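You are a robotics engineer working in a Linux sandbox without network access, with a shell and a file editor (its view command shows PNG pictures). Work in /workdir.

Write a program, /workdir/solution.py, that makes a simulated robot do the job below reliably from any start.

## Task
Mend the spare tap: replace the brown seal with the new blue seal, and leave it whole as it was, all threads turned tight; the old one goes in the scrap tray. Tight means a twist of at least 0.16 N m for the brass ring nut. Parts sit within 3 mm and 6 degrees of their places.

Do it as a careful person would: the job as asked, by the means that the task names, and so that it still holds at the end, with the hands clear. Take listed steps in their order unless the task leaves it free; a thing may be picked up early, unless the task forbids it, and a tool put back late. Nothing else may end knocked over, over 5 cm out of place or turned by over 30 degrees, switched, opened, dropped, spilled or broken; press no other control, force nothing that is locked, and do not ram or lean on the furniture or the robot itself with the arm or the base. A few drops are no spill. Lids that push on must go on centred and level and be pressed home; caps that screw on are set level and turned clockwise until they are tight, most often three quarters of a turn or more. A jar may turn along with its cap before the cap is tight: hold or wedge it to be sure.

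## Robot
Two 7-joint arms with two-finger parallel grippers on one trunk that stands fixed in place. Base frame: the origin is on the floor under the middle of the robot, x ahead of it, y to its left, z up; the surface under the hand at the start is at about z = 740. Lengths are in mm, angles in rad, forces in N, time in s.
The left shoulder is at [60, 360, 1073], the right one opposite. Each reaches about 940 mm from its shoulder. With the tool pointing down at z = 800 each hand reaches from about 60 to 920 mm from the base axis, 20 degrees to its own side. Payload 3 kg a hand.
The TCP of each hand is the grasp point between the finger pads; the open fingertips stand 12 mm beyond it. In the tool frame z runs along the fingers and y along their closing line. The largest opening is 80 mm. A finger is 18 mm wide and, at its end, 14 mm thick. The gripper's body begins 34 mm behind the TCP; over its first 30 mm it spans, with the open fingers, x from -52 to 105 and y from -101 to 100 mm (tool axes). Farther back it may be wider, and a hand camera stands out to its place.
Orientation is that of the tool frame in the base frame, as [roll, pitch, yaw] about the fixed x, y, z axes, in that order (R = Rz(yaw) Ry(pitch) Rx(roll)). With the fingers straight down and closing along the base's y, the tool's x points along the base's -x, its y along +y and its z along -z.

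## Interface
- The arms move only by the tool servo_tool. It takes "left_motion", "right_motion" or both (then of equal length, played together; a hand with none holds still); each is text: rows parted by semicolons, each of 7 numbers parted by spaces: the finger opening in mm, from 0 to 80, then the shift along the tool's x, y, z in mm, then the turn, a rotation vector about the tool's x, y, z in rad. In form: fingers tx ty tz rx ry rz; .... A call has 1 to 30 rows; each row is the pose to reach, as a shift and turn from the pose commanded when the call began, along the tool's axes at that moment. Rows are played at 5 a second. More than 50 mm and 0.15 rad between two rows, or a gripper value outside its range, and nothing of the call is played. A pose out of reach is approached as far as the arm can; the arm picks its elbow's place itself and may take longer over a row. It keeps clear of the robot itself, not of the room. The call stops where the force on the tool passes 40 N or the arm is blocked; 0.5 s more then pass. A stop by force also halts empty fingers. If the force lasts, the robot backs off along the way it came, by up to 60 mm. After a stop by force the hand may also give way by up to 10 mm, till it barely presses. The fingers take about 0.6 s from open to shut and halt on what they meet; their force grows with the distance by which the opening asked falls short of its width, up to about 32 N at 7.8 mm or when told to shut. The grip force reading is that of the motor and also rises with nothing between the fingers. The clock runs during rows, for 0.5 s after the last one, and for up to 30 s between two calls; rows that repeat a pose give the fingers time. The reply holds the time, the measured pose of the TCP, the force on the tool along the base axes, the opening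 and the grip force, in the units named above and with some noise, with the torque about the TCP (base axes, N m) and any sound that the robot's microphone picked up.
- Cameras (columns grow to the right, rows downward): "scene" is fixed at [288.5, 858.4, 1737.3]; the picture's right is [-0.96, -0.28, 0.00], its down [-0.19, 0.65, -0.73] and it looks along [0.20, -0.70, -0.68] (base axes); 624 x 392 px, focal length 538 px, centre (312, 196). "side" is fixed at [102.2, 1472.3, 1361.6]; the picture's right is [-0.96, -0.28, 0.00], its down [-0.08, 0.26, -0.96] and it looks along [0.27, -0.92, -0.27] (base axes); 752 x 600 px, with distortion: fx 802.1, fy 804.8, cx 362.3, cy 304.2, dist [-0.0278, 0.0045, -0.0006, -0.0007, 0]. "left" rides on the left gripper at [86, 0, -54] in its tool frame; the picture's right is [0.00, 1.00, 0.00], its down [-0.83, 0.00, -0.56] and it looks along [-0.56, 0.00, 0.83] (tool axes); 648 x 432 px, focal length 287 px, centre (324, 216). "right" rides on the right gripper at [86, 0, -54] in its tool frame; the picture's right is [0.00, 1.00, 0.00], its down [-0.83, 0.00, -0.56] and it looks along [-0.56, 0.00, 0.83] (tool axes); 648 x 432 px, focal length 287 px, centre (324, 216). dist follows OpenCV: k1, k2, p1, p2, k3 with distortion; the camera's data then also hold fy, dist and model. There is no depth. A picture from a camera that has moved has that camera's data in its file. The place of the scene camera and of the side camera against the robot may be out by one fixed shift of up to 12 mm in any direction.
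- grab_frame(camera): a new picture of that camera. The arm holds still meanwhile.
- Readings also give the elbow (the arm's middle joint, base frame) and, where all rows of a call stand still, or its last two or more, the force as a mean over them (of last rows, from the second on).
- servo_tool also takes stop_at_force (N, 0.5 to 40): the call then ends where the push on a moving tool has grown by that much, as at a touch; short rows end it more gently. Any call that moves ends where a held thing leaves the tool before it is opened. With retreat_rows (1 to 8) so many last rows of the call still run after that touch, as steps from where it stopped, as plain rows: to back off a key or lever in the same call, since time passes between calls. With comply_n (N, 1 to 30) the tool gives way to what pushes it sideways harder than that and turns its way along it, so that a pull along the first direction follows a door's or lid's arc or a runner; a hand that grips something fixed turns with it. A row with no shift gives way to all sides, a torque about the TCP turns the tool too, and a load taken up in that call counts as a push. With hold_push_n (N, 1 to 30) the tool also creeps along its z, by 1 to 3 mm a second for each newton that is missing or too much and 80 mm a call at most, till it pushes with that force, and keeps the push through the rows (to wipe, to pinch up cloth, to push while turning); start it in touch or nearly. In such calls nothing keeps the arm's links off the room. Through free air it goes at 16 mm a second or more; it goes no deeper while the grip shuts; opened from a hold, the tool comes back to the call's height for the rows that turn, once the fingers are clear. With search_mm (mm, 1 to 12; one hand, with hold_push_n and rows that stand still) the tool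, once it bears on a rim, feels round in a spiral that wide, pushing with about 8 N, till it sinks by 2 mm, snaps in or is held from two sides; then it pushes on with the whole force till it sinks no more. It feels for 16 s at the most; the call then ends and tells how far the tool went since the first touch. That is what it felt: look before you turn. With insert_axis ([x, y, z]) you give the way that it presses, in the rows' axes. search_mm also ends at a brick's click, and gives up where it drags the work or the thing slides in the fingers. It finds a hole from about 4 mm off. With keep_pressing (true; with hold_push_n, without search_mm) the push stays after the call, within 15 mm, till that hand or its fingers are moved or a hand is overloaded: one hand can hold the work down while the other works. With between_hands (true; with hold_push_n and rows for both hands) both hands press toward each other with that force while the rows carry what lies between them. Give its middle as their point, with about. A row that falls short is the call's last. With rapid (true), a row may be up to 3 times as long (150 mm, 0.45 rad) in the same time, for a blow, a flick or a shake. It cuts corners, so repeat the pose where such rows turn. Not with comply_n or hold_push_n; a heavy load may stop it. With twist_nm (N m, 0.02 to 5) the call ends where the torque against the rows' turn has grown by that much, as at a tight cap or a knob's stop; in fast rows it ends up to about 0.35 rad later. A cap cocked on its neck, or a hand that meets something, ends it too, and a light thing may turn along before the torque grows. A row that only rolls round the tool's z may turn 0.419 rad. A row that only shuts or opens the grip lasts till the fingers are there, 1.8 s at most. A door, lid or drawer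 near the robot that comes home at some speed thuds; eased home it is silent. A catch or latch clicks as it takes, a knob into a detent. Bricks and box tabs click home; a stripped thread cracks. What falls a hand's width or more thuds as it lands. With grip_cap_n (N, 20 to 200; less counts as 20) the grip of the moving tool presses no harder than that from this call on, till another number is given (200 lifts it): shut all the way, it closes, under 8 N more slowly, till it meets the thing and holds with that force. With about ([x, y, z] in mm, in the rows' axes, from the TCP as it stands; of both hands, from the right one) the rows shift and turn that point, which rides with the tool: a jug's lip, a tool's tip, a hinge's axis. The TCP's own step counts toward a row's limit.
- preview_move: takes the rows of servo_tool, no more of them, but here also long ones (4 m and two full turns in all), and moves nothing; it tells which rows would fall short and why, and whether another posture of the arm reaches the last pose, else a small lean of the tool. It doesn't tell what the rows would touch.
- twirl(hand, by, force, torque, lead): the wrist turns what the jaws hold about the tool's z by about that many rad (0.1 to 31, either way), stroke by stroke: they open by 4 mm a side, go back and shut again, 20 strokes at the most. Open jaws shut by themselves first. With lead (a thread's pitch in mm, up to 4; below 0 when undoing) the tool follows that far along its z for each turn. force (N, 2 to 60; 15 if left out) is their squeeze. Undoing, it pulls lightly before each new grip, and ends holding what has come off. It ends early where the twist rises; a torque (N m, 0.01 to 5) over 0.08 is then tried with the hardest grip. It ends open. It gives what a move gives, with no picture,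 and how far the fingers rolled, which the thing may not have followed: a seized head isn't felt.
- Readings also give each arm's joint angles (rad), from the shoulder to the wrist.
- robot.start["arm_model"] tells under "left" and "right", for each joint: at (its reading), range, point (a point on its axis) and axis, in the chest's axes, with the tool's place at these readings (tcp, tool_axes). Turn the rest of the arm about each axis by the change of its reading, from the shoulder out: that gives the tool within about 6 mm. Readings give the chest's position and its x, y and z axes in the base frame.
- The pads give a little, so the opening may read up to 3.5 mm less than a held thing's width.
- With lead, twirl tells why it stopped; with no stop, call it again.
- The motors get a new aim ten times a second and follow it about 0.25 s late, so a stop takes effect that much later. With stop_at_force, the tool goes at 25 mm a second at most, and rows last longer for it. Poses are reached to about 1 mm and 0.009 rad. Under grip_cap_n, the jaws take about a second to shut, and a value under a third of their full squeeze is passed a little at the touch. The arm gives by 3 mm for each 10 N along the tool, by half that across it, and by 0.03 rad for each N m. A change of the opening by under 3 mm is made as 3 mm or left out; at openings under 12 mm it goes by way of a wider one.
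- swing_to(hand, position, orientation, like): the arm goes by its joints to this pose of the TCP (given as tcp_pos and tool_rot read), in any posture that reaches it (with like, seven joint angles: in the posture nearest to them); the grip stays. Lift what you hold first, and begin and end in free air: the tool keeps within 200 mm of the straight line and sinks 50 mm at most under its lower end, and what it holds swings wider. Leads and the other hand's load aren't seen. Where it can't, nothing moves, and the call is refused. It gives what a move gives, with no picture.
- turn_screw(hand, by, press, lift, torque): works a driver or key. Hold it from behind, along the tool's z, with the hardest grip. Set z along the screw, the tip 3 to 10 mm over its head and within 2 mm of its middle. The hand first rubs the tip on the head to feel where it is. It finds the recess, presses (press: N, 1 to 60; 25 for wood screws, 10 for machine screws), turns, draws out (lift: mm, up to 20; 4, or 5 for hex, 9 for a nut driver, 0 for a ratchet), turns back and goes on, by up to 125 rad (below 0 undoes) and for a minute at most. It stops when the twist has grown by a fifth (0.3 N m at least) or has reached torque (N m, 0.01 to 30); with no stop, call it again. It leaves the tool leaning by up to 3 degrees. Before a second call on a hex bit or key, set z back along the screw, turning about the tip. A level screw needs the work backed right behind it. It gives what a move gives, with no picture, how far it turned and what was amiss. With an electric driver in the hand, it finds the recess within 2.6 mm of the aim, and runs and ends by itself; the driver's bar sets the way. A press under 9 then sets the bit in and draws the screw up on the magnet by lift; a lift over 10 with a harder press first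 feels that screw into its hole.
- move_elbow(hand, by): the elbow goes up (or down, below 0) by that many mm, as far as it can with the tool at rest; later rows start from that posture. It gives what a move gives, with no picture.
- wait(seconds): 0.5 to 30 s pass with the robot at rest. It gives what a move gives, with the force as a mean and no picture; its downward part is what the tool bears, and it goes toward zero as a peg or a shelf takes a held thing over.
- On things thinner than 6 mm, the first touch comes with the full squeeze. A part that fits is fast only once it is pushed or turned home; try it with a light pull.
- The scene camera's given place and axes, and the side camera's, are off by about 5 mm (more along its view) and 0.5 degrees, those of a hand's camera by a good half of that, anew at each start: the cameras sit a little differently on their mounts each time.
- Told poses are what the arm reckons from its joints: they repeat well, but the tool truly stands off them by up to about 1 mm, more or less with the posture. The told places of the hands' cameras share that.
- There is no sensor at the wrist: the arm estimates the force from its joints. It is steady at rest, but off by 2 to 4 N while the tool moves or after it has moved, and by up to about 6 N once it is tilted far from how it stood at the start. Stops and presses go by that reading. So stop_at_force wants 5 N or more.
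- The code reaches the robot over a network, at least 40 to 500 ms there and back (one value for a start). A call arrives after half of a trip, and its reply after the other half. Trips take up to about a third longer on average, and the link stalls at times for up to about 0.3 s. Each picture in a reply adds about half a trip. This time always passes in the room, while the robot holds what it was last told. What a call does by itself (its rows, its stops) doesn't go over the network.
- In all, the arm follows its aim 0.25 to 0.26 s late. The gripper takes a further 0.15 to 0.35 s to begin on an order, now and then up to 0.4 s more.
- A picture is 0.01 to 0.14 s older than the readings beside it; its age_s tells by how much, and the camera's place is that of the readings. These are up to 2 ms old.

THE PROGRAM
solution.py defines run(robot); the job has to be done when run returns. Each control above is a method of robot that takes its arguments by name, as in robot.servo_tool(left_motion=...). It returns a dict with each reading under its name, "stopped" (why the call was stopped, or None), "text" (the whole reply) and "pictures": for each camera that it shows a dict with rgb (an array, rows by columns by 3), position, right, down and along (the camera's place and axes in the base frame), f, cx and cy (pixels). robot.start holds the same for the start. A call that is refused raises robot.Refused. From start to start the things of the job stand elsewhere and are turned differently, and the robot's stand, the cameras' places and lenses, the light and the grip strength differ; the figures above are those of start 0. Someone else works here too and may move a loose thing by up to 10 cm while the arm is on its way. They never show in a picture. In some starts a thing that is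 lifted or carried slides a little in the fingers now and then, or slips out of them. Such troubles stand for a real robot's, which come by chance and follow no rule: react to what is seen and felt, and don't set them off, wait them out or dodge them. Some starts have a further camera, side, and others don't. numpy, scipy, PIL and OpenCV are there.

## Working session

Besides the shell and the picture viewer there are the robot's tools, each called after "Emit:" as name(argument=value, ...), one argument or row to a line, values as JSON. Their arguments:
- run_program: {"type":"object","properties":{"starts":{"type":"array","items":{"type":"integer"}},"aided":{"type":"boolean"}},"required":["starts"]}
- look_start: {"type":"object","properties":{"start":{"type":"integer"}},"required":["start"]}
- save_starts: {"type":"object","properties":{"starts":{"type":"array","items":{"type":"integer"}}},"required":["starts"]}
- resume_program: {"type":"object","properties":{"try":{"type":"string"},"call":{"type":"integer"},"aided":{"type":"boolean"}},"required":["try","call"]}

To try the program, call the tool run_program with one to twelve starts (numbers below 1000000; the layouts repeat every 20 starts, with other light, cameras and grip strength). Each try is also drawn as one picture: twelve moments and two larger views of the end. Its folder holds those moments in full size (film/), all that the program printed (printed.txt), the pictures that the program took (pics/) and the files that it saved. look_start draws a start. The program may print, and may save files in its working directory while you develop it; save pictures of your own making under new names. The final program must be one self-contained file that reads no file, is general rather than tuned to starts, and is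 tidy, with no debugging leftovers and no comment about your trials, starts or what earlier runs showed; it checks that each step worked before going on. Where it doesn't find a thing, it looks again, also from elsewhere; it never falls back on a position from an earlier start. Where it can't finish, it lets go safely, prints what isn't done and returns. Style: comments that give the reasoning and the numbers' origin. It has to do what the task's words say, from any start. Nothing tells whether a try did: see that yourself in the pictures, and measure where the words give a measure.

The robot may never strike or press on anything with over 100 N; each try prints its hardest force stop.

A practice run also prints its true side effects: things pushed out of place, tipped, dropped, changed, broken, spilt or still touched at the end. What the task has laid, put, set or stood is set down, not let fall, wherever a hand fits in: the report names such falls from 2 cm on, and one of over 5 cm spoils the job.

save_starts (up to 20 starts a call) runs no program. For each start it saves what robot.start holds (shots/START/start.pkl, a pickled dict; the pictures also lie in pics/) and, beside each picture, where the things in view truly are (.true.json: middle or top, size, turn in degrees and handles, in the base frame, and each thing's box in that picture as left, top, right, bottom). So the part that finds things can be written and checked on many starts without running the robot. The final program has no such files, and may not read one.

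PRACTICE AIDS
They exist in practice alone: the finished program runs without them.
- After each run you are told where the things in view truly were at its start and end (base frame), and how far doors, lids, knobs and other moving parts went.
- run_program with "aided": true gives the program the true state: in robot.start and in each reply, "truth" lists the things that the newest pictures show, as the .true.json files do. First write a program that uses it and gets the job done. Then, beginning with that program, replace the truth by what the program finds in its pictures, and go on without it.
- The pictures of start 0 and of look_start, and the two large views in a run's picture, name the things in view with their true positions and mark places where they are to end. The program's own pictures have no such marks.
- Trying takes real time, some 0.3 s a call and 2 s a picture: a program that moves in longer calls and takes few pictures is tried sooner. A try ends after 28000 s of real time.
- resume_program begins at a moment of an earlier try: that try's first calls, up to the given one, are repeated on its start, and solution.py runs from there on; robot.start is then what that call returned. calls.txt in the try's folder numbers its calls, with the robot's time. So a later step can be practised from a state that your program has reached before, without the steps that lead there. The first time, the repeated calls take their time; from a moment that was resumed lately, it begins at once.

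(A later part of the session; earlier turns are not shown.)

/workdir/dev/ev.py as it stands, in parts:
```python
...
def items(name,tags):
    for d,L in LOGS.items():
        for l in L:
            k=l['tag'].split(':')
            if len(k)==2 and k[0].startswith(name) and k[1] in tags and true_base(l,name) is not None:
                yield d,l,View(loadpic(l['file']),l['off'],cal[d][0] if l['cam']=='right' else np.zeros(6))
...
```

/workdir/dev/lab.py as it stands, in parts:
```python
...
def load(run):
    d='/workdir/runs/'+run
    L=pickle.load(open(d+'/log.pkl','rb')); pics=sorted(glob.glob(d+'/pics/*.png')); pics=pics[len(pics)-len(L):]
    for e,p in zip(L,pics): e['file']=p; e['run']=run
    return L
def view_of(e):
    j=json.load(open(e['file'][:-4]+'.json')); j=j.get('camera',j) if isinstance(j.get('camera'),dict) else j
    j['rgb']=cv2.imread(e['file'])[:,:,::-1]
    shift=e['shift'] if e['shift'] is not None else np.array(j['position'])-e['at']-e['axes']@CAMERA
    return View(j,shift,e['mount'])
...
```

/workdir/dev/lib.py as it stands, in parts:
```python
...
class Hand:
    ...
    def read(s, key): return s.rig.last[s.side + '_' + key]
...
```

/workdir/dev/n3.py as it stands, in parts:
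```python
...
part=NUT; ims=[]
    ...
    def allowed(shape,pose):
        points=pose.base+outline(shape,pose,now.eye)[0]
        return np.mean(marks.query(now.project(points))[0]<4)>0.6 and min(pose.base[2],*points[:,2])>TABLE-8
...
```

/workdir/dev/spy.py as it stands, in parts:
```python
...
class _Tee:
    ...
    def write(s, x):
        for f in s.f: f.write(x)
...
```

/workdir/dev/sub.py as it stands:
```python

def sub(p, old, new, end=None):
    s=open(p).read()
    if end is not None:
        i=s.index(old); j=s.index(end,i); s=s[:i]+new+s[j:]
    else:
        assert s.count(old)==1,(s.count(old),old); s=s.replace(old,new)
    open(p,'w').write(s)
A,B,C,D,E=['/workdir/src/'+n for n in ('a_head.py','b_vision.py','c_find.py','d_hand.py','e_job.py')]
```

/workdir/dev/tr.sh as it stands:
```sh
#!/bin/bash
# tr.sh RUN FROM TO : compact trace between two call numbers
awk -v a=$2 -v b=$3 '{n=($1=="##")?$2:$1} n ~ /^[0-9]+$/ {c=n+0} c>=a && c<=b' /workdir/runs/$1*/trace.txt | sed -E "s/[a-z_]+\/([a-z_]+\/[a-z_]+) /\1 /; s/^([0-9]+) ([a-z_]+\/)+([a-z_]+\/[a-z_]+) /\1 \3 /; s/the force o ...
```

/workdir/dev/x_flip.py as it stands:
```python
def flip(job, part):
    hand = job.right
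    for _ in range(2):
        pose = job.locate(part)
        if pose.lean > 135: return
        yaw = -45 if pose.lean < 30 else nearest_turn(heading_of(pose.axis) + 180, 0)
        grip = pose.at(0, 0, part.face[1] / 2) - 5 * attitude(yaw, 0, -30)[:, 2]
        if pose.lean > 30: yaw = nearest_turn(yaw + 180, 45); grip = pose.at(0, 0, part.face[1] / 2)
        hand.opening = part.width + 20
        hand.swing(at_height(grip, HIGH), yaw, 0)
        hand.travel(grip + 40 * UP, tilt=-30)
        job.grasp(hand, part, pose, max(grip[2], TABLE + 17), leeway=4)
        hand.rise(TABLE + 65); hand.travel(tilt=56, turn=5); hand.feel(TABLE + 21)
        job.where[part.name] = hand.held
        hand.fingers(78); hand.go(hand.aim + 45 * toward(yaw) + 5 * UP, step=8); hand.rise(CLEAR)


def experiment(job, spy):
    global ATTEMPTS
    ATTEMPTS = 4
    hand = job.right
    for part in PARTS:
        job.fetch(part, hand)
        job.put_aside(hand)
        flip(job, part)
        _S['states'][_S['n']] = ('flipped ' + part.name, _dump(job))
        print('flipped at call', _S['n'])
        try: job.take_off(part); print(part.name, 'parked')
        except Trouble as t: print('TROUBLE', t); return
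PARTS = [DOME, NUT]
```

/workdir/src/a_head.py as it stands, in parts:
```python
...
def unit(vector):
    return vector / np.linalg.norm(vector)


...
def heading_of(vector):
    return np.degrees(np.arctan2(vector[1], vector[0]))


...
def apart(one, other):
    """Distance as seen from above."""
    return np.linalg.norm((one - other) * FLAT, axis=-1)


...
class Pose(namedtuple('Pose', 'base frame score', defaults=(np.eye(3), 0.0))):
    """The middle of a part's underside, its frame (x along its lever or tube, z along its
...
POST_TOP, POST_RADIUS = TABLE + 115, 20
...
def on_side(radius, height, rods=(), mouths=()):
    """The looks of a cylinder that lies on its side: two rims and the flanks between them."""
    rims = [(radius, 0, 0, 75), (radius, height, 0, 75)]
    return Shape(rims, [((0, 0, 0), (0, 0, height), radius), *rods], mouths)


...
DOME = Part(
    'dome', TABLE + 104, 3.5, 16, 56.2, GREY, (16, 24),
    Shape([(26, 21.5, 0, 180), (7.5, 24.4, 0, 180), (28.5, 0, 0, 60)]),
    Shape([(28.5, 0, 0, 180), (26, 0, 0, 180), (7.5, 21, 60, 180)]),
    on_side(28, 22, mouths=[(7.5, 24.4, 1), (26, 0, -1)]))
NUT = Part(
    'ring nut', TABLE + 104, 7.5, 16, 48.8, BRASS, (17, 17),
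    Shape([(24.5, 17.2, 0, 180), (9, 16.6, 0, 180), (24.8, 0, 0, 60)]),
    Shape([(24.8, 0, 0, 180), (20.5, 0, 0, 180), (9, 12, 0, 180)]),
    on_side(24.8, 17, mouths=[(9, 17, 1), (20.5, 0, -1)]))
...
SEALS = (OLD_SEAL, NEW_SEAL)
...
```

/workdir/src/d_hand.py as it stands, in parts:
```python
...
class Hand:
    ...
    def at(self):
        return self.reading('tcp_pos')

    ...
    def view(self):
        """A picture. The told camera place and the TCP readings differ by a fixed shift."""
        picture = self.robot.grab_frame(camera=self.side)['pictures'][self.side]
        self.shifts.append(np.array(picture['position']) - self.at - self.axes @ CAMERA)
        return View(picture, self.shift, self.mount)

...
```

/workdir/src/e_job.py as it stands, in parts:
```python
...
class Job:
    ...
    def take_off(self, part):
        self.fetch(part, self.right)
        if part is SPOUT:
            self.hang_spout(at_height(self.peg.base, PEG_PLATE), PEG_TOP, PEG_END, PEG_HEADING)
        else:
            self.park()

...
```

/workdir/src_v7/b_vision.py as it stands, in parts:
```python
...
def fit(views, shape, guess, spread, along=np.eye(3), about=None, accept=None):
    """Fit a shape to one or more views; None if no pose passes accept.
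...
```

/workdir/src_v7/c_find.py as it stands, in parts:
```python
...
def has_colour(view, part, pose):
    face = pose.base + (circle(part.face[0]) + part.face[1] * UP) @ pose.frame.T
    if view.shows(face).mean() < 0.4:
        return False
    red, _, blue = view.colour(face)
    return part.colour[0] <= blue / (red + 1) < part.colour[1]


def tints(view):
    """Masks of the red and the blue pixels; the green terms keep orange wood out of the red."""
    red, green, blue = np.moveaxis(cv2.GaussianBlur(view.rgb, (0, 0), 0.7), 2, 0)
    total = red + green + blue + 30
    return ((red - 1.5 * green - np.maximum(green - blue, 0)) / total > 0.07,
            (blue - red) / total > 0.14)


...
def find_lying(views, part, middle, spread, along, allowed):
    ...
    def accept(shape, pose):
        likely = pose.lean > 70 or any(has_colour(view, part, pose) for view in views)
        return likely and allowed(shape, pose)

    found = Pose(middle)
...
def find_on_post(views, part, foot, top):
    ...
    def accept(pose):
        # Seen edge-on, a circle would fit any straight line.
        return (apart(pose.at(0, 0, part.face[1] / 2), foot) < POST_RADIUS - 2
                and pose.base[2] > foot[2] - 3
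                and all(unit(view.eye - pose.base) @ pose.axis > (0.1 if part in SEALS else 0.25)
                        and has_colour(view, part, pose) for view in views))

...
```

View /tmp/m.png

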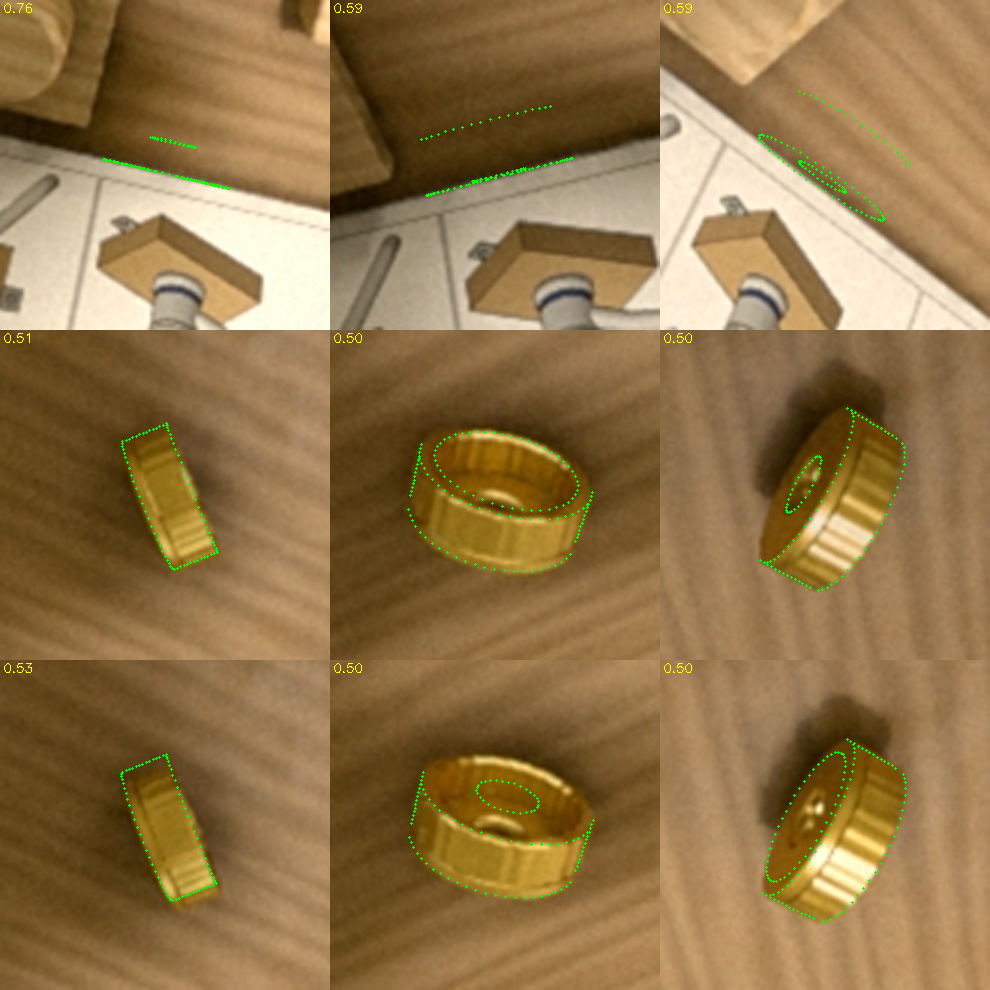

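View /tmp/mask.png

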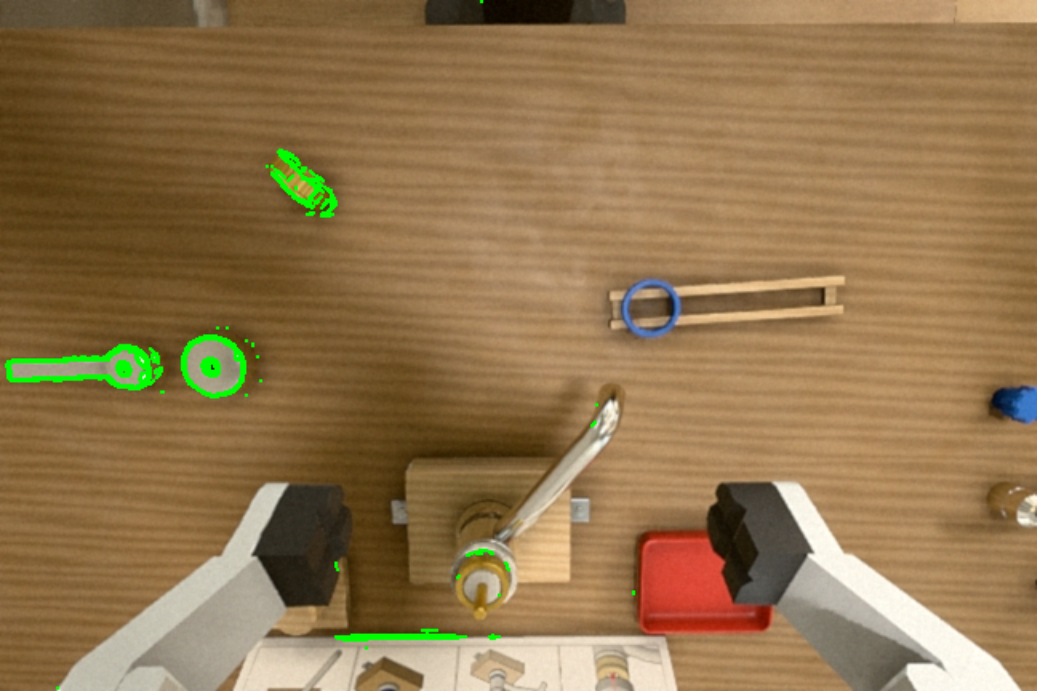

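```bash
cd /workdir && cat > dev/n4.py <<'EOF'
exec(open('/workdir/dev/lab.py').read())
L=load('101_start70'); by={e['n']:e for e in L}
c=np.array([427,-203,765.])
shapes={'old':NUT.beside,
 'h15':on_side(24.8,15,mouths=[(9,17,1),(20.5,0,-1)]),
 'h15b':on_side(24.8,15,mouths=[(9,17,1),(23,17,1),(20.5,0,-1),(24,0,-1)]),
 'h14b':on_side(24.8,14,mouths=[(9,17,1),(23,17,1),(21,0,-1),(24,0,-1)]),
 'h16b':on_side(24.5,16,mouths=[(9,17,1),(23,17,1),(21,0,-1),(24,0,-1)]),
 'h17b':on_side(24.5,17,mouths=[(9,17,1),(24,17,1),(21,0,-1),(24,0,-1)]),
 'h17c':on_side(24.5,17,mouths=[(9,17,1),(21.5,0,-1)]),
}
for name,s in shapes.items():
    row=[]
    for ns in ((211,),(213,215),(223,225)):
        views=[view_of(by[n]) for n in ns]
        for h in (45,225):
            fr=Rotation.from_euler('ZYX',[h,0,90],True).as_matrix()
            p=fit(views,s,Pose(c-8.5*fr[:,2],fr),(3,3,3,3,8,3),np.eye(3),fr)
            row.append('%4.0f %.2f'%(heading_of(p.axis),p.score))
    print(name,' | '.join(row))
EOF
python dev/n4.py
```

```text
old  -45 0.52 |  135 0.52 |  -46 0.50 |  135 0.50 |  -45 0.51 |  135 0.49
h15  -44 0.37 |  135 0.38 |  -45 0.47 |  134 0.42 |  -45 0.47 |  136 0.41
h15b  -44 0.37 |  135 0.38 |  -45 0.49 |  135 0.51 |  -45 0.49 |  135 0.48
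h14b  -46 0.31 |  135 0.31 |  -45 0.49 |  135 0.48 |  -44 0.48 |  135 0.45
h16b  -44 0.45 |  133 0.49 |  -44 0.52 |  135 0.54 |  -43 0.52 |  135 0.51
h17b  -46 0.52 |  134 0.52 |  -45 0.56 |  135 0.56 |  -44 0.55 |  135 0.54
h17c  -46 0.52 |  134 0.52 |  -45 0.52 |  135 0.52 |  -44 0.52 |  135 0.50
```

```bash
cd /workdir && python - <<'EOF'
exec(open('dev/sub.py').read())
sub(C, '''        likely = pose.lean > 70 or any(has_colour(view, part, pose) for view in views)
        return likely and allowed(shape, pose)
''', '''        # Seen edge-on, a circle would fit any straight line.
        open_ = shape is part.beside or max(abs(facing(view, pose)) for view in views) > 0.3
        likely = pose.lean > 70 or any(has_colour(view, part, pose) for view in views)
        return open_ and likely and allowed(shape, pose)
'''.replace('open_','telling'))
sub(C, '''        # Seen edge-on, a circle would fit any straight line.
        return (apart(pose.at(0, 0, part.face[1] / 2), foot) < POST_RADIUS - 2
                and pose.base[2] > foot[2] - 3
                and all(unit(view.eye - pose.base) @ pose.axis > (0.1 if part in SEALS else 0.25)
''', '''        return (apart(pose.at(0, 0, part.face[1] / 2), foot) < POST_RADIUS - 2
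                and pose.base[2] > foot[2] - 3
                and all(facing(view, pose) > (0.1 if part in SEALS else 0.25)
''')
sub(C, '''        # Seen edge-on, a circle would fit any straight line.
        telling''','''        telling''')
sub(C, '''def tints(view):''', '''def facing(view, pose):
    """1 if the camera looks down a part's axis, 0 if its circles are edge-on and fit any line."""
    return unit(view.eye - pose.base) @ pose.axis


def tints(view):''')
EOF
grep -n "facing" src/*.py; python dev/n3.py
```

```text
src/c_find.py:42:def facing(view, pose):
src/c_find.py:139:        telling = shape is part.beside or max(abs(facing(view, pose)) for view in views) > 0.3
src/c_find.py:191:                and all(facing(view, pose) > (0.1 if part in SEALS else 0.25)
src/e_job.py:347:        """Take a part as it lies, and put it down where there is room, facing the right way."""
228 None 7.293225526809692
221 (array([ 420.3, -197.1,  762. ]), np.float64(89.3530646177003), np.float64(0.507927644526615)) 9.848734617233276
   [ 420.6 -195.9  764.4] 90.60239026355607 0.5020398042120944 [np.float64(-0.4751414181011484), np.float64(0.3115534337662667)] 46.62192487716675
211 (array([ 429.9, -211.3,  763.6]), np.float64(90.2514989958978), np.float64(0.5286199741008877)) 10.542534828186035
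   [ 433.2 -209.   764.4] 91.62231424343824 0.500352186910884 [np.float64(0.4987927468941668), np.float64(-0.28060066050192123)] 48.8428955078125
```

```bash
cd /workdir && nproc; ls runs | tail -30 | tr '\n' ' '; (timeout 1200 python dev/h12.py 85 "seal,slip,handle,dome,spout" > /tmp/h12_new.txt 2>&1 &) ; sed -i 's/^PARTS = .*/PARTS = [DOME, NUT]/' dev/x_flip.py; cat dev/mk.py | head -40; cat runs/101_start70/printed.txt | head -20
```

```text
2
090_start87 091_start79 092_start79 093_start100 093_start101 093_start102 093_start103 093_start104 093_start105 093_start106 093_start107 093_start108 093_start109 093_start110 093_start111 094_start104 095_start104 096_start56 097_start56 098_start56 099_start112 099_start113 099_start114 099_start115 099_start116 099_start117 099_start118 099_start119 100_start56 101_start70 # mk.py            -> final program;  mk.py spy -> with logging;  mk.py RUN STEPWORDS [LASTWORDS|experiment.py] -> resume build
import sys,glob,pickle,os
src=''.join(open(f).read() for f in sorted(glob.glob('/workdir/src/*.py')))
a=sys.argv[1:]
if a: src+=open('/workdir/dev/spy.py').read()
if a and a[0].endswith('.py'):
    src+=open(a[0]).read()+'\n_run=lambda spy: experiment(Job(spy), spy)\n'
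elif len(a)>1:
    st=pickle.load(open(glob.glob('/workdir/runs/'+a[0]+'*/states.pkl')[0],'rb'))
    n,(name,state)=[(n,s) for n,s in st.items() if a[1] in s[0]][0]
    last=None
    if len(a)>2 and a[2].endswith('.py'): src+=open(a[2]).read()
    elif len(a)>2: last=a[2]
    import base64,json
    d=glob.glob('/workdir/runs/'+a[0]+'*')[0]; L=pickle.load(open(d+'/log.pkl','rb')); pics=sorted(glob.glob(d+'/pics/*.png')); pics=pics[len(pics)-len(L):]
    ov=[]
    for e,p in zip(L,pics):
        if e['tag'].startswith('survey') and 'overview' in e['tag']:
            j=json.load(open(p[:-4]+'.json')); j=j['camera'] if isinstance(j.get('camera'),dict) else j
            ov.append((base64.b64encode(open(p,'rb').read()).decode(),{k:j[k] for k in ('f','cx','cy','position','right','down','along')}))
    q=pickle.load(open(glob.glob("/workdir/runs/"+os.environ.get("FROM",a[0])+"*")[0]+"/q.pkl","rb"))
    state=dict(state,overviews=ov,joints={'left':[0.168,-0.26,0.134,2.361,0.04,1.04,0.278],'right':[0.199,0.002,0.077,2.021,0.0,1.117,0.274]})
    if os.environ.get('CALL'):
        n=int(os.environ['CALL']); state['lostnow']=os.environ['LOST']
    src+='RESUME = %r\n'%((n,name,state,last),); print('call',n,name)
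import os
if os.environ.get('DROPS'): src+='DROPS = %s\n'%os.environ['DROPS']
compile(src,'solution.py','exec'); open('/workdir/solution.py','w').write(src)
  @67 dome at [-300. -160.  740.] err [-1.   0.8  0. ] lean 0/0 head -0/124 score 0.81
  @90 dome at [-282. -178.  765.] err [0.  0.4 0.5] lean 178/180 head -0/-34 score 0.77
flipped at call 90
  @116 dome at [-273. -183.  740.] err [0.4 0.4 0. ] lean 0/0 head 0/124 score 0.81
dome parked
  @192 ring nut at [-299. -159.  740.] err [-0.6  1.   0.5] lean 0/0 head -0/165 score 0.81
  @232 ring nut at [ 112. -111.  747.] err [426.2  42.4 -12.6] lean 51/90 head 78/-134 score 0.61
Traceback (most recent call last):
  File "solution.py", line 743, in call
    self.reply = getattr(self.robot, tool)(**arguments)
                 ~~~~~~~~~~~~~~~~~~~~~~~~~^^^^^^^^^^^^^
  File "solution.py", line 1812, in f
    r = getattr(s.r, tool)(**kw); _S['n'] += 1
Refused: it found no way there; nothing moved
```

```bash
cd /workdir && python - <<'EOF'
s=open('dev/x_flip.py').read()
s=s.replace("for _ in range(2):","for _ in range(1):").replace("    for part in PARTS:","    job.take_off(DOME)\n    for part in PARTS:").replace("PARTS = [DOME, NUT]","PARTS = [NUT]")
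open('dev/x_flip2.py','w').write(s)
EOF
python dev/mk.py 088_start70 "take off the dome" dev/x_flip2.py
```

```text
call 44 take off the dome
```

Emit:
resume_program(
  try="088_start70",
  call=44,
  aided=true,
)

```text
start 70: the program ran to its end; ended at 581 s after 172 calls; force stops 0; side effects: none; picture: runs/102_start70/film.png
truly, at the start (base frame, mm): foot gasket middle [735.0, -50.0, 777.0], turned -90.0 degrees; foot flange middle [735.0, -50.0, 785.0], turned -90.0 degrees; blue seal middle [536.0, 96.0, 756.0], turned -87.0 degrees; swivel spout middle [671.0, -5.0, 839.0], turned 145.0 degrees; slip ring middle [735.0, -50.0, 840.0], turned -90.0 degrees; dome cover middle [735.0, -50.0, 856.0], turned -90.0 degrees; chrome handle middle [735.0, -87.0, 887.0], turned -90.0 degrees; brown seal middle [735.0, -50.0, 795.0], turned -90.0 degrees; scrap top [805.0, 160.0, 744.0], turned -90.0 degrees; clear housing middle [615.0, 530.0, 804.0], turned -90.0 degrees; swan neck spout middle [725.0, 429.0, 810.0], turned -90.0 degrees; blue knob middle [625.0, 440.0, 753.0], turned -90.0 degrees; clear housing middle [715.0, 530.0, 804.0], turned -90.0 degrees; ring rest middle [531.0, 166.0, 746.0], turned -87.0 degrees; clear housing middle [815.0, 530.0, 804.0], turned -90.0 degrees; scrap tray middle [805.0, 160.0, 751.0], turned -90.0 degrees
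truly, at the end (base frame, mm): foot gasket middle [735.0, -50.0, 777.0], turned -90.0 degrees; foot flange middle [735.0, -50.0, 785.0], turned -90.0 degrees; blue seal middle [536.0, 96.0, 756.0], turned -87.0 degrees; swivel spout middle [669.0, -6.0, 838.0], turned 147.0 degrees; slip ring middle [736.0, -50.0, 840.0], turned -83.0 degrees; valve cartridge middle [735.0, -50.0, 853.0], turned -90.0 degrees; brass ring nut middle [585.0, -220.0, 748.0], turned -8.0 degrees; dome cover middle [585.0, -295.0, 752.0], turned -146.0 degrees; chrome handle middle [585.0, -407.0, 758.0], turned -90.0 degrees; brown seal middle [735.0, -50.0, 795.0], turned -89.0 degrees; scrap top [805.0, 160.0, 744.0], turned -90.0 degrees; clear housing middle [615.0, 530.0, 804.0], turned -90.0 degrees; blue knob middle [625.0, 440.0, 753.0], turned -90.0 degrees; clear housing middle [715.0, 530.0, 804.0], turned -90.0 degrees; leaflet middle [968.0, -84.0, 873.0], turned -90.0 degrees; swan neck spout middle [725.0, 429.0, 810.0], turned -90.0 degrees
  @118 ring nut at [-299. -160.  740.] err [-0.8  0.6  0.5] lean 0/0 head -0/165 score 0.82
flipped at call 131
  @156 ring nut at [-314. -146.  764.] err [-0.4  0.8 -1. ] lean 91/90 head 45/-135 score 0.53
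  @180 ring nut at [-301. -159.  764.] err [ 0.3  0.3 -1. ] lean 90/90 head -136/45 score 0.58
  @202 ring nut at [-311. -148.  740.] err [-0.9  0.2  0.5] lean 0/0 head 0/-8 score 0.80
ring nut parked
t=581 calls=216
```

```bash
cd /workdir && python dev/mk.py && cat /tmp/h12_new.txt | cut -c1-190; pgrep -f h12.py | wc -l
```

```text
83 cases
    087_start62 287 handle z758 tilt 0 | err [-0.3 -0.7  1.7] lean 2 s 0.70 | err [-0.2  0.  -0.8] lean 2 s 0.72 1s
    087_start67 47 handle z753 tilt 175 | err [ 0.3 -0.2  2.9] lean 180 s 0.72 | err [ 0.9  2.3 -2. ] lean 177 s 0.74 1s
    087_start67 70 handle z753 tilt 175 | err [-1.2  1.2  2.5] lean 179 s 0.85 | err [-0.6  1.7  0.4] lean 173 s 0.73 1s
    087_start67 93 handle z755 tilt 90 | err [-0.7  1.5  2.6] lean 88 s 0.67 | err [-1.4  1.7 -1.3] lean 89 s 0.61 49s
    087_start67 115 handle z758 tilt 0 | err [-1.3  0.  -0.7] lean 179 s 0.69 | err [ 0.2  0.5 -1.4] lean 2 s 0.64 1s
    087_start67 140 handle z758 tilt 0 | err [ 0.5 -1.2  9.8] lean 1 s 0.74 | err [-0.4  0.8  0.3] lean 1 s 0.68 1s
    087_start67 403 dome z752 tilt 0 | err [-0.1 -0.6  6.1] lean 1 s 0.83 | err [ 0.5  1.2 -0.2] lean 1 s 0.75 1s
    088_start71 51 handle z758 tilt 0 | err [ -1.2   3.3 -10.7] lean 179 s 0.76 | err [ 0.5 -0.3  0.4] lean 1 s 0.74 1s
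    088_start71 75 handle z758 tilt 0 | err [ 0.1 -0.7  3.3] lean 1 s 0.89 | err [ 0.2  0.3 -0.3] lean 2 s 0.85 1s
BAD 088_start71 188 spout z838 tilt 2 | err [-78.8 -41.8 -45.5] lean 43 s 0.45 | err [-68.7 -47.  -59.5] lean 127 s 0.32 222s
    088_start72 274 dome z752 tilt 0 | err [ 0.2 -1.8  6.4] lean 1 s 0.78 | err [ 0.3 -0.3  0.3] lean 1 s 0.73 1s
    088_start75 302 handle z758 tilt 0 | err [-0.4  0.4  3.6] lean 2 s 0.74 | err [-1.1  0.3  0.9] lean 2 s 0.68 1s
    088_start75 323 handle z758 tilt 0 | err [ 0.2 -0.5  0.3] lean 1 s 0.65 | err [-1.1  0.2  0.1] lean 2 s 0.77 1s
BAD 088_start77 230 slip ring z744 tilt 0 | err [ 0.2 -0.7  2.7] lean 4 s 0.97 | err [-2.8 -1.2  5.9] lean 0 s 0.80 1s
    090_start80 284 dome z752 tilt 0 | err [ 0.7 -0.6  2.3] lean 2 s 0.87 | err [ 1.  -0.1 -0.2] lean 1 s 0.80 1s
    090_start81 275 dome z752 tilt 0 | err [-0.2 -1.2  4.4] lean 1 s 0.78 | err [ 0.4 -0.5  0.2] lean 1 s 0.74 1s
BAD 090_start82 140 spout z758 tilt 90 | err [-0.5 -0.9 -5.9] lean 91 s 0.57 | err [ 0.2  0.5 -7.1] lean 90 s 0.54 170s
    090_start82 272 spout z758 tilt 90 | err [-0.5 -0.  -5.6] lean 90 s 0.50 | err [-2.2 -1.6 -3.1] lean 90 s 0.49 260s
BAD 090_start82 321 spout z765 tilt 17 | err [ 7.9  7.2 -7.6] lean 21 s 0.56 | err [-2.2 -4.7 -3.8] lean 20 s 0.65 49s
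    090_start82 372 spout z758 tilt 90 | err [ 2.7 -0.6 -1.7] lean 90 s 0.59 | err [-0.   0.5 -0.4] lean 90 s 0.58 213s
4
```

```bash
cd /workdir && pkill -f h12.py; sleep 1; timeout 420 python dev/h12.py 85 "seal,slip" 2>&1 | cut -c1-190
```

```text
9 cases
BAD 088_start77 230 slip ring z744 tilt 0 | err [ 0.2 -0.7  2.7] lean 4 s 0.97 | err [-2.8 -1.2  5.9] lean 0 s 0.80 1s
    090_start82 559 slip ring z744 tilt 0 | err [ 0.6 -1.6  6.5] lean 3 s 0.94 | err [ 0.9 -0.  -0.9] lean 2 s 0.87 1s
    090_start85 376 brown seal z748 tilt 0 | err [-0.4 -0.4 -1.5] lean 2 s 0.75 | err [ 0.   0.9 -2.1] lean 0 s 0.79 1s
BAD 090_start85 406 blue seal z776 tilt 91 | err [-4.5  1.7 -1.4] lean 79 s 0.44 | err [-0.8  5.7 -3.4] lean 72 s 0.47 35s
BAD 090_start85 442 blue seal z765 tilt 90 | err [ 3.8 -3.6 10.7] lean 60 s 0.64 | err [ 3.8 -3.  -0.5] lean 77 s 0.55 30s
    090_start87 364 slip ring z744 tilt 0 | err [0.3 0.4 3.6] lean 3 s 0.96 | err [1.1 0.3 0. ] lean 2 s 0.87 1s
    099_start112 238 slip ring z744 tilt 0 | err [ 0.2 -1.5  1.4] lean 5 s 0.96 | err [ 0.3 -3.6  3.8] lean 2 s 0.79 1s
    099_start117 240 slip ring z744 tilt 0 | err [ 0.6 -0.9  1.4] lean 1 s 0.83 | err [0.1 0.1 2.1] lean 1 s 0.78 2s
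    099_start117 288 slip ring z744 tilt 0 | err [-1.2 -1.2  8.9] lean 1 s 0.95 | err [-1.7 -0.1  1.6] lean 1 s 0.87 1s
```

```bash
cd /workdir && sed 's/^import os$/import os\nfacing=lambda v,p: 1.0/' dev/h12.py > dev/h12_old.py && timeout 420 python dev/h12_old.py 80 "seal" 2>&1 | cut -c1-190; echo; timeout 420 python dev/h12.py 80 "seal" 2>&1 | cut -c1-190; dev/tr.sh 090_start85 395 470 170 | grep -v "view PIC" | head -70
```

```text
5 cases
    080_start51 230 blue seal z744 tilt 180 | err [0.5 0.1 3.3] lean 3 s 0.83 | err [ 1.8  0.5 -1. ] lean 2 s 0.62 0s
    080_start55 219 brown seal z744 tilt 0 | err [-0.1  2.6 -2.4] lean 3 s 0.67 | err [ 0.1  1.4 -1.6] lean 1 s 0.71 1s
    090_start85 376 brown seal z748 tilt 0 | err [-0.4 -0.4 -1.5] lean 2 s 0.75 | err [ 0.   0.9 -2.1] lean 0 s 0.79 1s
BAD 090_start85 406 blue seal z776 tilt 91 | err [-1.6  0.2 -5.8] lean 70 s 0.47 | err [ 1.8 -1.3 -0.1] lean 71 s 0.46 33s
BAD 090_start85 442 blue seal z765 tilt 90 | err [ 3.8 -3.6 10.7] lean 60 s 0.64 | err [ 3.8 -3.  -0.5] lean 77 s 0.55 32s

5 cases
    080_start51 230 blue seal z744 tilt 180 | err [0.5 0.1 3.3] lean 3 s 0.83 | err [ 1.8  0.5 -1. ] lean 2 s 0.62 0s
    080_start55 219 brown seal z744 tilt 0 | err [-0.1  2.6 -2.4] lean 3 s 0.67 | err [ 0.1  1.4 -1.6] lean 1 s 0.71 1s
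    090_start85 376 brown seal z748 tilt 0 | err [-0.4 -0.4 -1.5] lean 2 s 0.75 | err [ 0.   0.9 -2.1] lean 0 s 0.79 0s
BAD 090_start85 406 blue seal z776 tilt 91 | err [-4.5  1.7 -1.4] lean 79 s 0.44 | err [-0.8  5.7 -3.4] lean 72 s 0.47 32s
BAD 090_start85 442 blue seal z765 tilt 90 | err [ 3.8 -3.6 10.7] lean 60 s 0.64 | err [ 3.8 -3.  -0.5] lean 77 s 0.55 31s
395 pick_up/travel r t1026 [-105.7 34.7 791.1] [30.1 0. 0.2] F [-0.2 0.5 0.2] gap 69.8 E287,-264,1286 
396 grasp/feel r t1028 [-106.8 34.4 765.7] [30.1 0. 0.2] F [0.5 0.7 1.6] gap 69.8 E298,-259,1273 {f8} 
397 grasp/fingers r t1031 [-106.1 34.1 769.3] [30.1 0. 0.3] F [-0.4 0.8 2.3] gap 0.0 E296,-259,1275 r3 the held thing left the tool; the commanded pose is now the measure
398 grasp/fingers r t1032 [-104.9 35. 769.1] [30.1 -0.1 -0.4] F [-3.3 -0.1 8.5] gap 0.0 E296,-259,1274 
399 grasp/fingers r t1034 [-105. 35. 769.3] [30.1 -0.1 -0.2] F [-0.2 0.7 0.8] gap 69.8 E296,-259,1273 
Trying to put on the blue seal: the fingers closed to 0, which is not the blue seal.
400 let_go/rise r t1037 [-106.3 34. 944.5] [30.1 -0.1 -0.2] F [-0.2 0.6 -1. ] gap 69.8 E217,-291,1351 
401 swing/rise r t1038 [-106.8 34.5 1004.2] [30.1 -0.1 -0.2] F [1.9 2. -0.6] gap 77.8 E194,-300,1365 
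402 overview/swing r t1040 [-136.2 -280.2 1084.5] [0.1 0.2 26. ] F [-0.6 2. 0.2] gap 77.8 E174,-363,1379 {'position': [549.1242868567, -379.7078155402235, 1083.6775286466
403 swing/travel r t1041 [-136.3 -280.3 1083.2] [-0.4 -0.3 25.8] F [-0.5 1.8 -0.2] gap 77.8 E174,-362,1378 
405 look_down/travel r t1045 [-98.7 49.7 988.8] [110.8 0.3 22.4] F [-1.1 -0.3 2.6] gap 77.8 E223,-274,1342 
407 look_round/travel r t1054 [-136.2 26. 918. ] [3.6 -0.1 3.1] F [0.1 2.5 1.1] gap 77.8 E211,-288,1353 
409 look_round/travel r t1059 [-87.4 -4.1 918.4] [113.8 0. 3.5] F [0.2 1.3 0.4] gap 77.8 E241,-314,1340 
411 swing/rise r t1079 [-87.4 -3.7 1004.1] [113.9 0. 3.5] F [1. 0.5 -0.2] gap 77.8 E203,-318,1363 
412 overview/swing r t1083 [-136.9 60. 1084. ] [0.1 -0.1 25.9] F [0.8 0.6 0.2] gap 77.8 E233,-283,1339 {'position': [549.1242868567, -39.70781554022352, 1083.677528646626
413 swing/travel r t1084 [-135.9 60.5 1083.9] [0.1 0. 25.9] F [-1.2 2.2 -0.3] gap 77.8 E235,-283,1338 
415 look_down/travel r t1088 [-97.5 30.8 989.4] [108.9 0.2 22. ] F [-0.2 2. 2.1] gap 77.8 E217,-281,1348 
417 look_round/travel r t1096 [-145.4 30.1 919.7] [4.3 0.2 3.3] F [-0.6 2.8 1. ] gap 77.8 E206,-288,1356 
419 look_round/travel r t1101 [-87. -4.1 919. ] [114.5 -0.2 3.1] F [0.5 1.9 1.1] gap 77.8 E240,-314,1342 
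421 look_down/rise r t1122 [-86.9 -3.9 944.5] [114.3 -0.2 3.1] F [-0.9 0.5 0.9] gap 77.8 E228,-316,1348 
422 look_down/travel r t1125 [-229.2 317. 990.5] [135.4 0. 22. ] F [0.5 0. 1.2] gap 77.8 E225,-164,1276 
 @423 blue seal at [-106. 41. 768.] err [-1.2 6.1 -6.7] lean 73/91 head 20/-163 score 0.47
424 hover/travel r t1132 [-104.3 38. 945.4] [108.4 -0.1 -0.1] F [-0.3 1.3 0.6] gap 69.8 E229,-308,1346 
425 move_aside/travel r t1132 [-104.3 38.2 944.4] [108.4 -0. 0.1] F [-0.2 2.3 1.2] gap 69.8 E230,-307,1346 
426 move_aside/travel r t1134 [-104.7 39. 809.4] [108.5 -0. 0.1] F [-0.7 0.6 1.2] gap 69.8 E293,-289,1291 
427 grasp/feel r t1137 [-105. 38.7 769.6] [108.4 -0.2 0.1] F [-1.9 0.6 4.1] gap 69.5 E310,-282,1269 {f8} 
428 grasp/fingers r t1140 [-105.2 38.6 769.1] [108.4 -0.1 -0.1] F [-0.8 1.5 -0.5] gap 22.5 E310,-282,1269 
429 put_aside/rise r t1142 [-104.6 37.8 944.6] [108.4 -0.1 -0.1] F [-0.2 1.3 -1.3] gap 22.5 E230,-308,1347 
430 put_aside/travel r t1147 [-299.6 -40.3 944.1] [-44.7 -0.1 0.4] F [1.4 1.5 0.1] gap 22.5 E38,-327,1396 
431 put_aside/travel r t1149 [-302.8 -37.5 830.2] [-45.1 -0. 0.3] F [0. 2.9 2.1] gap 22.5 E163,-311,1379 
432 put_aside/feel r t1154 [-302.1 -38.3 765.2] [-45.1 -0.1 0.4] F [0.4 0.8 1.3] gap 22.5 E230,-289,1343 {f6} 
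433 put_aside/feel r t1155 [-302. -37.6 761.9] [-45.2 -0. 0.4] F [-0.6 1.2 2.1] gap 22.5 E233,-287,1340 {f6} r3 TOUCH 
434 put_aside/feel r t1156 [-302.1 -37.7 761.9] [-45.2 -0.1 0.4] F [-0.3 0.9 1.2] gap 22.5 E233,-287,1340 {f6} r2 TOUCH 
435 put_aside/fingers r t1158 [-302. -38. 761.6] [-45.1 -0.1 -0.1] F [-0.6 1.8 1. ] gap 77.8 E232,-284,1340 
436 put_aside/rise r t1161 [-302.6 -38.2 944.6] [-45.1 -0.1 -0.1] F [-0.5 2.3 -0.1] gap 77.8 E36,-328,1396 
437 swing/rise r t1162 [-302.7 -38.7 1004.7] [-45.1 -0.1 -0.1] F [0.1 1. -1.2] gap 77.8 E-5,-337,1392 
438 overview/swing r t1165 [-136.6 -280.5 1083.8] [0.2 0.3 25.9] F [0.4 1.5 -0.4] gap 77.8 E174,-365,1379 {'position': [549.1242868567, -379.7078155402235, 1083.677528646
439 swing/travel r t1166 [-136.1 -279. 1084.2] [-0.3 -0.3 26.1] F [-0.9 2.1 0.2] gap 77.8 E175,-363,1379 
441 look_down/travel r t1170 [-319.9 -37.3 988.9] [116.1 0.2 22.1] F [0.3 -1.1 1.9] gap 77.8 E20,-352,1397 
443 look_round/travel r t1178 [-350.3 -55.1 918.5] [8.9 -0.2 3.3] F [0.1 2.1 2.3] gap 77.8 E21,-341,1397 
445 look_round/travel r t1183 [-294.2 -81.4 919.2] [119. 0.2 3.3] F [-1.5 1.5 0. ] gap 77.8 E62,-351,1399 
447 swing/rise r t1202 [-294.8 -81.8 1005.2] [118.8 0.3 3.3] F [-0.1 0.9 -0.4] gap 77.8 E3,-380,1394 
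448 overview/swing r t1205 [-135.6 60. 1083.4] [-0.1 -0.1 25.9] F [-0.9 1.2 -1.2] gap 77.8 E231,-278,1339 {'position': [549.1242868567, -39.70781554022352, 1083.677528646
449 swing/travel r t1206 [-136.9 59.4 1083.9] [-0. -0. 25.8] F [-1.3 0.6 -0.9] gap 77.8 E229,-278,1339 
451 look_down/travel r t1210 [-320.8 -47.5 990.3] [115.4 0. 22. ] F [-0.5 1.2 0.6] gap 77.8 E17,-361,1397 
453 look_round/travel r t1218 [-361.9 -48.5 919.6] [10.3 -0.1 3.1] F [-0.3 2.6 1.9] gap 77.8 E16,-348,1397 
455 look_round/travel r t1223 [-295.7 -79.3 919.8] [120.4 0.1 3. ] F [-1. 2.1 -0.1] gap 77.8 E64,-354,1400 
 @456 blue seal at [-310. -51. 764.] err [4. -2.9 -0.1] lean 77/90 head -135/45 score 0.55
457 swing/rise r t1241 [-295.7 -79.4 1005.7] [120.4 0.1 3. ] F [0.7 1.6 0.9] gap 69.8 E6,-386,1394 
458 turn_up/swing r t1245 [-315.2 -46.7 1005.1] [-43.4 -0. 0. ] F [-1.2 1.7 1.6] gap 69.8 E-62,-271,1362 {'position': [370.1940892334444, -146.1446817006249, 1005.0], 'or
459 swing/travel r t1246 [-315.1 -46.6 1005. ] [-43.3 -0. 0. ] F [-1.1 1.7 1.5] gap 69.8 E-62,-271,1362 
460 turn_up/travel r t1248 [-315.3 -46.3 809.5] [-43.3 0.2 -30.1] F [0.8 0.8 2.8] gap 69.8 E-4,-134,1300 
461 grasp/feel r t1252 [-315.1 -46.1 769.4] [-43.2 0.2 -29.9] F [-0.6 -0.5 2.7] gap 69.8 E24,-108,1278 {f8} 
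462 grasp/fingers r t1254 [-315.1 -46. 769.6] [-43.7 0.2 -29.9] F [-0.5 0. 3. ] gap 22.5 E23,-108,1279 
463 turn_up/rise r t1255 [-315.3 -45.6 804.9] [-43.7 0.2 -29.9] F [0. -0.2 0.8] gap 22.8 E0,-130,1298 
464 turn_up/travel r t1258 [-314.9 -45.7 805.5] [-43.3 0.2 50. ] F [-0.6 3. -1.9] gap 22.8 E210,-222,1327 
465 turn_up/feel r t1263 [-315.1 -46.8 757. ] [-43.3 0.2 49.9] F [0.4 2. -0.4] gap 22.8 E229,-182,1288 {f6} 
466 turn_up/fingers r t1264 [-315.1 -46.5 757.1] [-43.3 -0.1 50. ] F [0.2 1.6 0.4] gap 77.5 E229,-181,1287 
467 fetch/turn_up r t1266 [-282.3 -77. 761.9] [-43.3 -0.1 50. ] F [-0.7 3.1 -1.1] gap 77.5 E249,-191,1278 
468 turn_up/rise r t1269 [-282.5 -76.8 944.8] [-43.4 -0.1 49.9] F [-0.4 1.9 -2.3] gap 77.5 E150,-323,1385 
469 swing/rise r t1271 [-283.1 -77.2 1005. ] [-43.5 -0.1 49.9] F [-0.1 0.7 -2.5] gap 77.5 E122,-383,1393 
470 overview/swing r t1275 [-136.1 -280.2 1084.1] [-0.1 -0. 26.2] F [-0.8 2.3 0.3] gap 77.5 E175,-364,1378 {'position': [549.1242868567, -379.7078155402235, 1083.67752864
```

```bash
cd /workdir && python dev/mk.py && cp solution.py final_v8.py && rm -rf src_v8 && cp -r src src_v8 && awk 'length>100' solution.py | wc -l; grep -n -i -E "trial|start [0-9]|earlier run|truth|debug|open\(|pickle|aided|imwrite" solution.py; python -m pyflakes solution.py 2>&1 | head; python - <<'EOF'
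import re
s=open('/workdir/solution.py').read()
print([s[:m.start()].count('\n') for m in re.finditer(r'\n{4,}',s)])
import ast
t=ast.parse(s)
names=[n.name for n in ast.walk(t) if isinstance(n,ast.FunctionDef)]
print([n for n in names if len(re.findall(r'\b'+n+r'\b',s))<2])
consts=re.findall(r'\b[A-Z][A-Z_]{2,}\b',s)
print([c for c in set(consts) if consts.count(c)<2])
EOF
```

```text
0
python3.13: No module named pyflakes
[]
[]
['INTER_LINEAR', 'ZYX']
```

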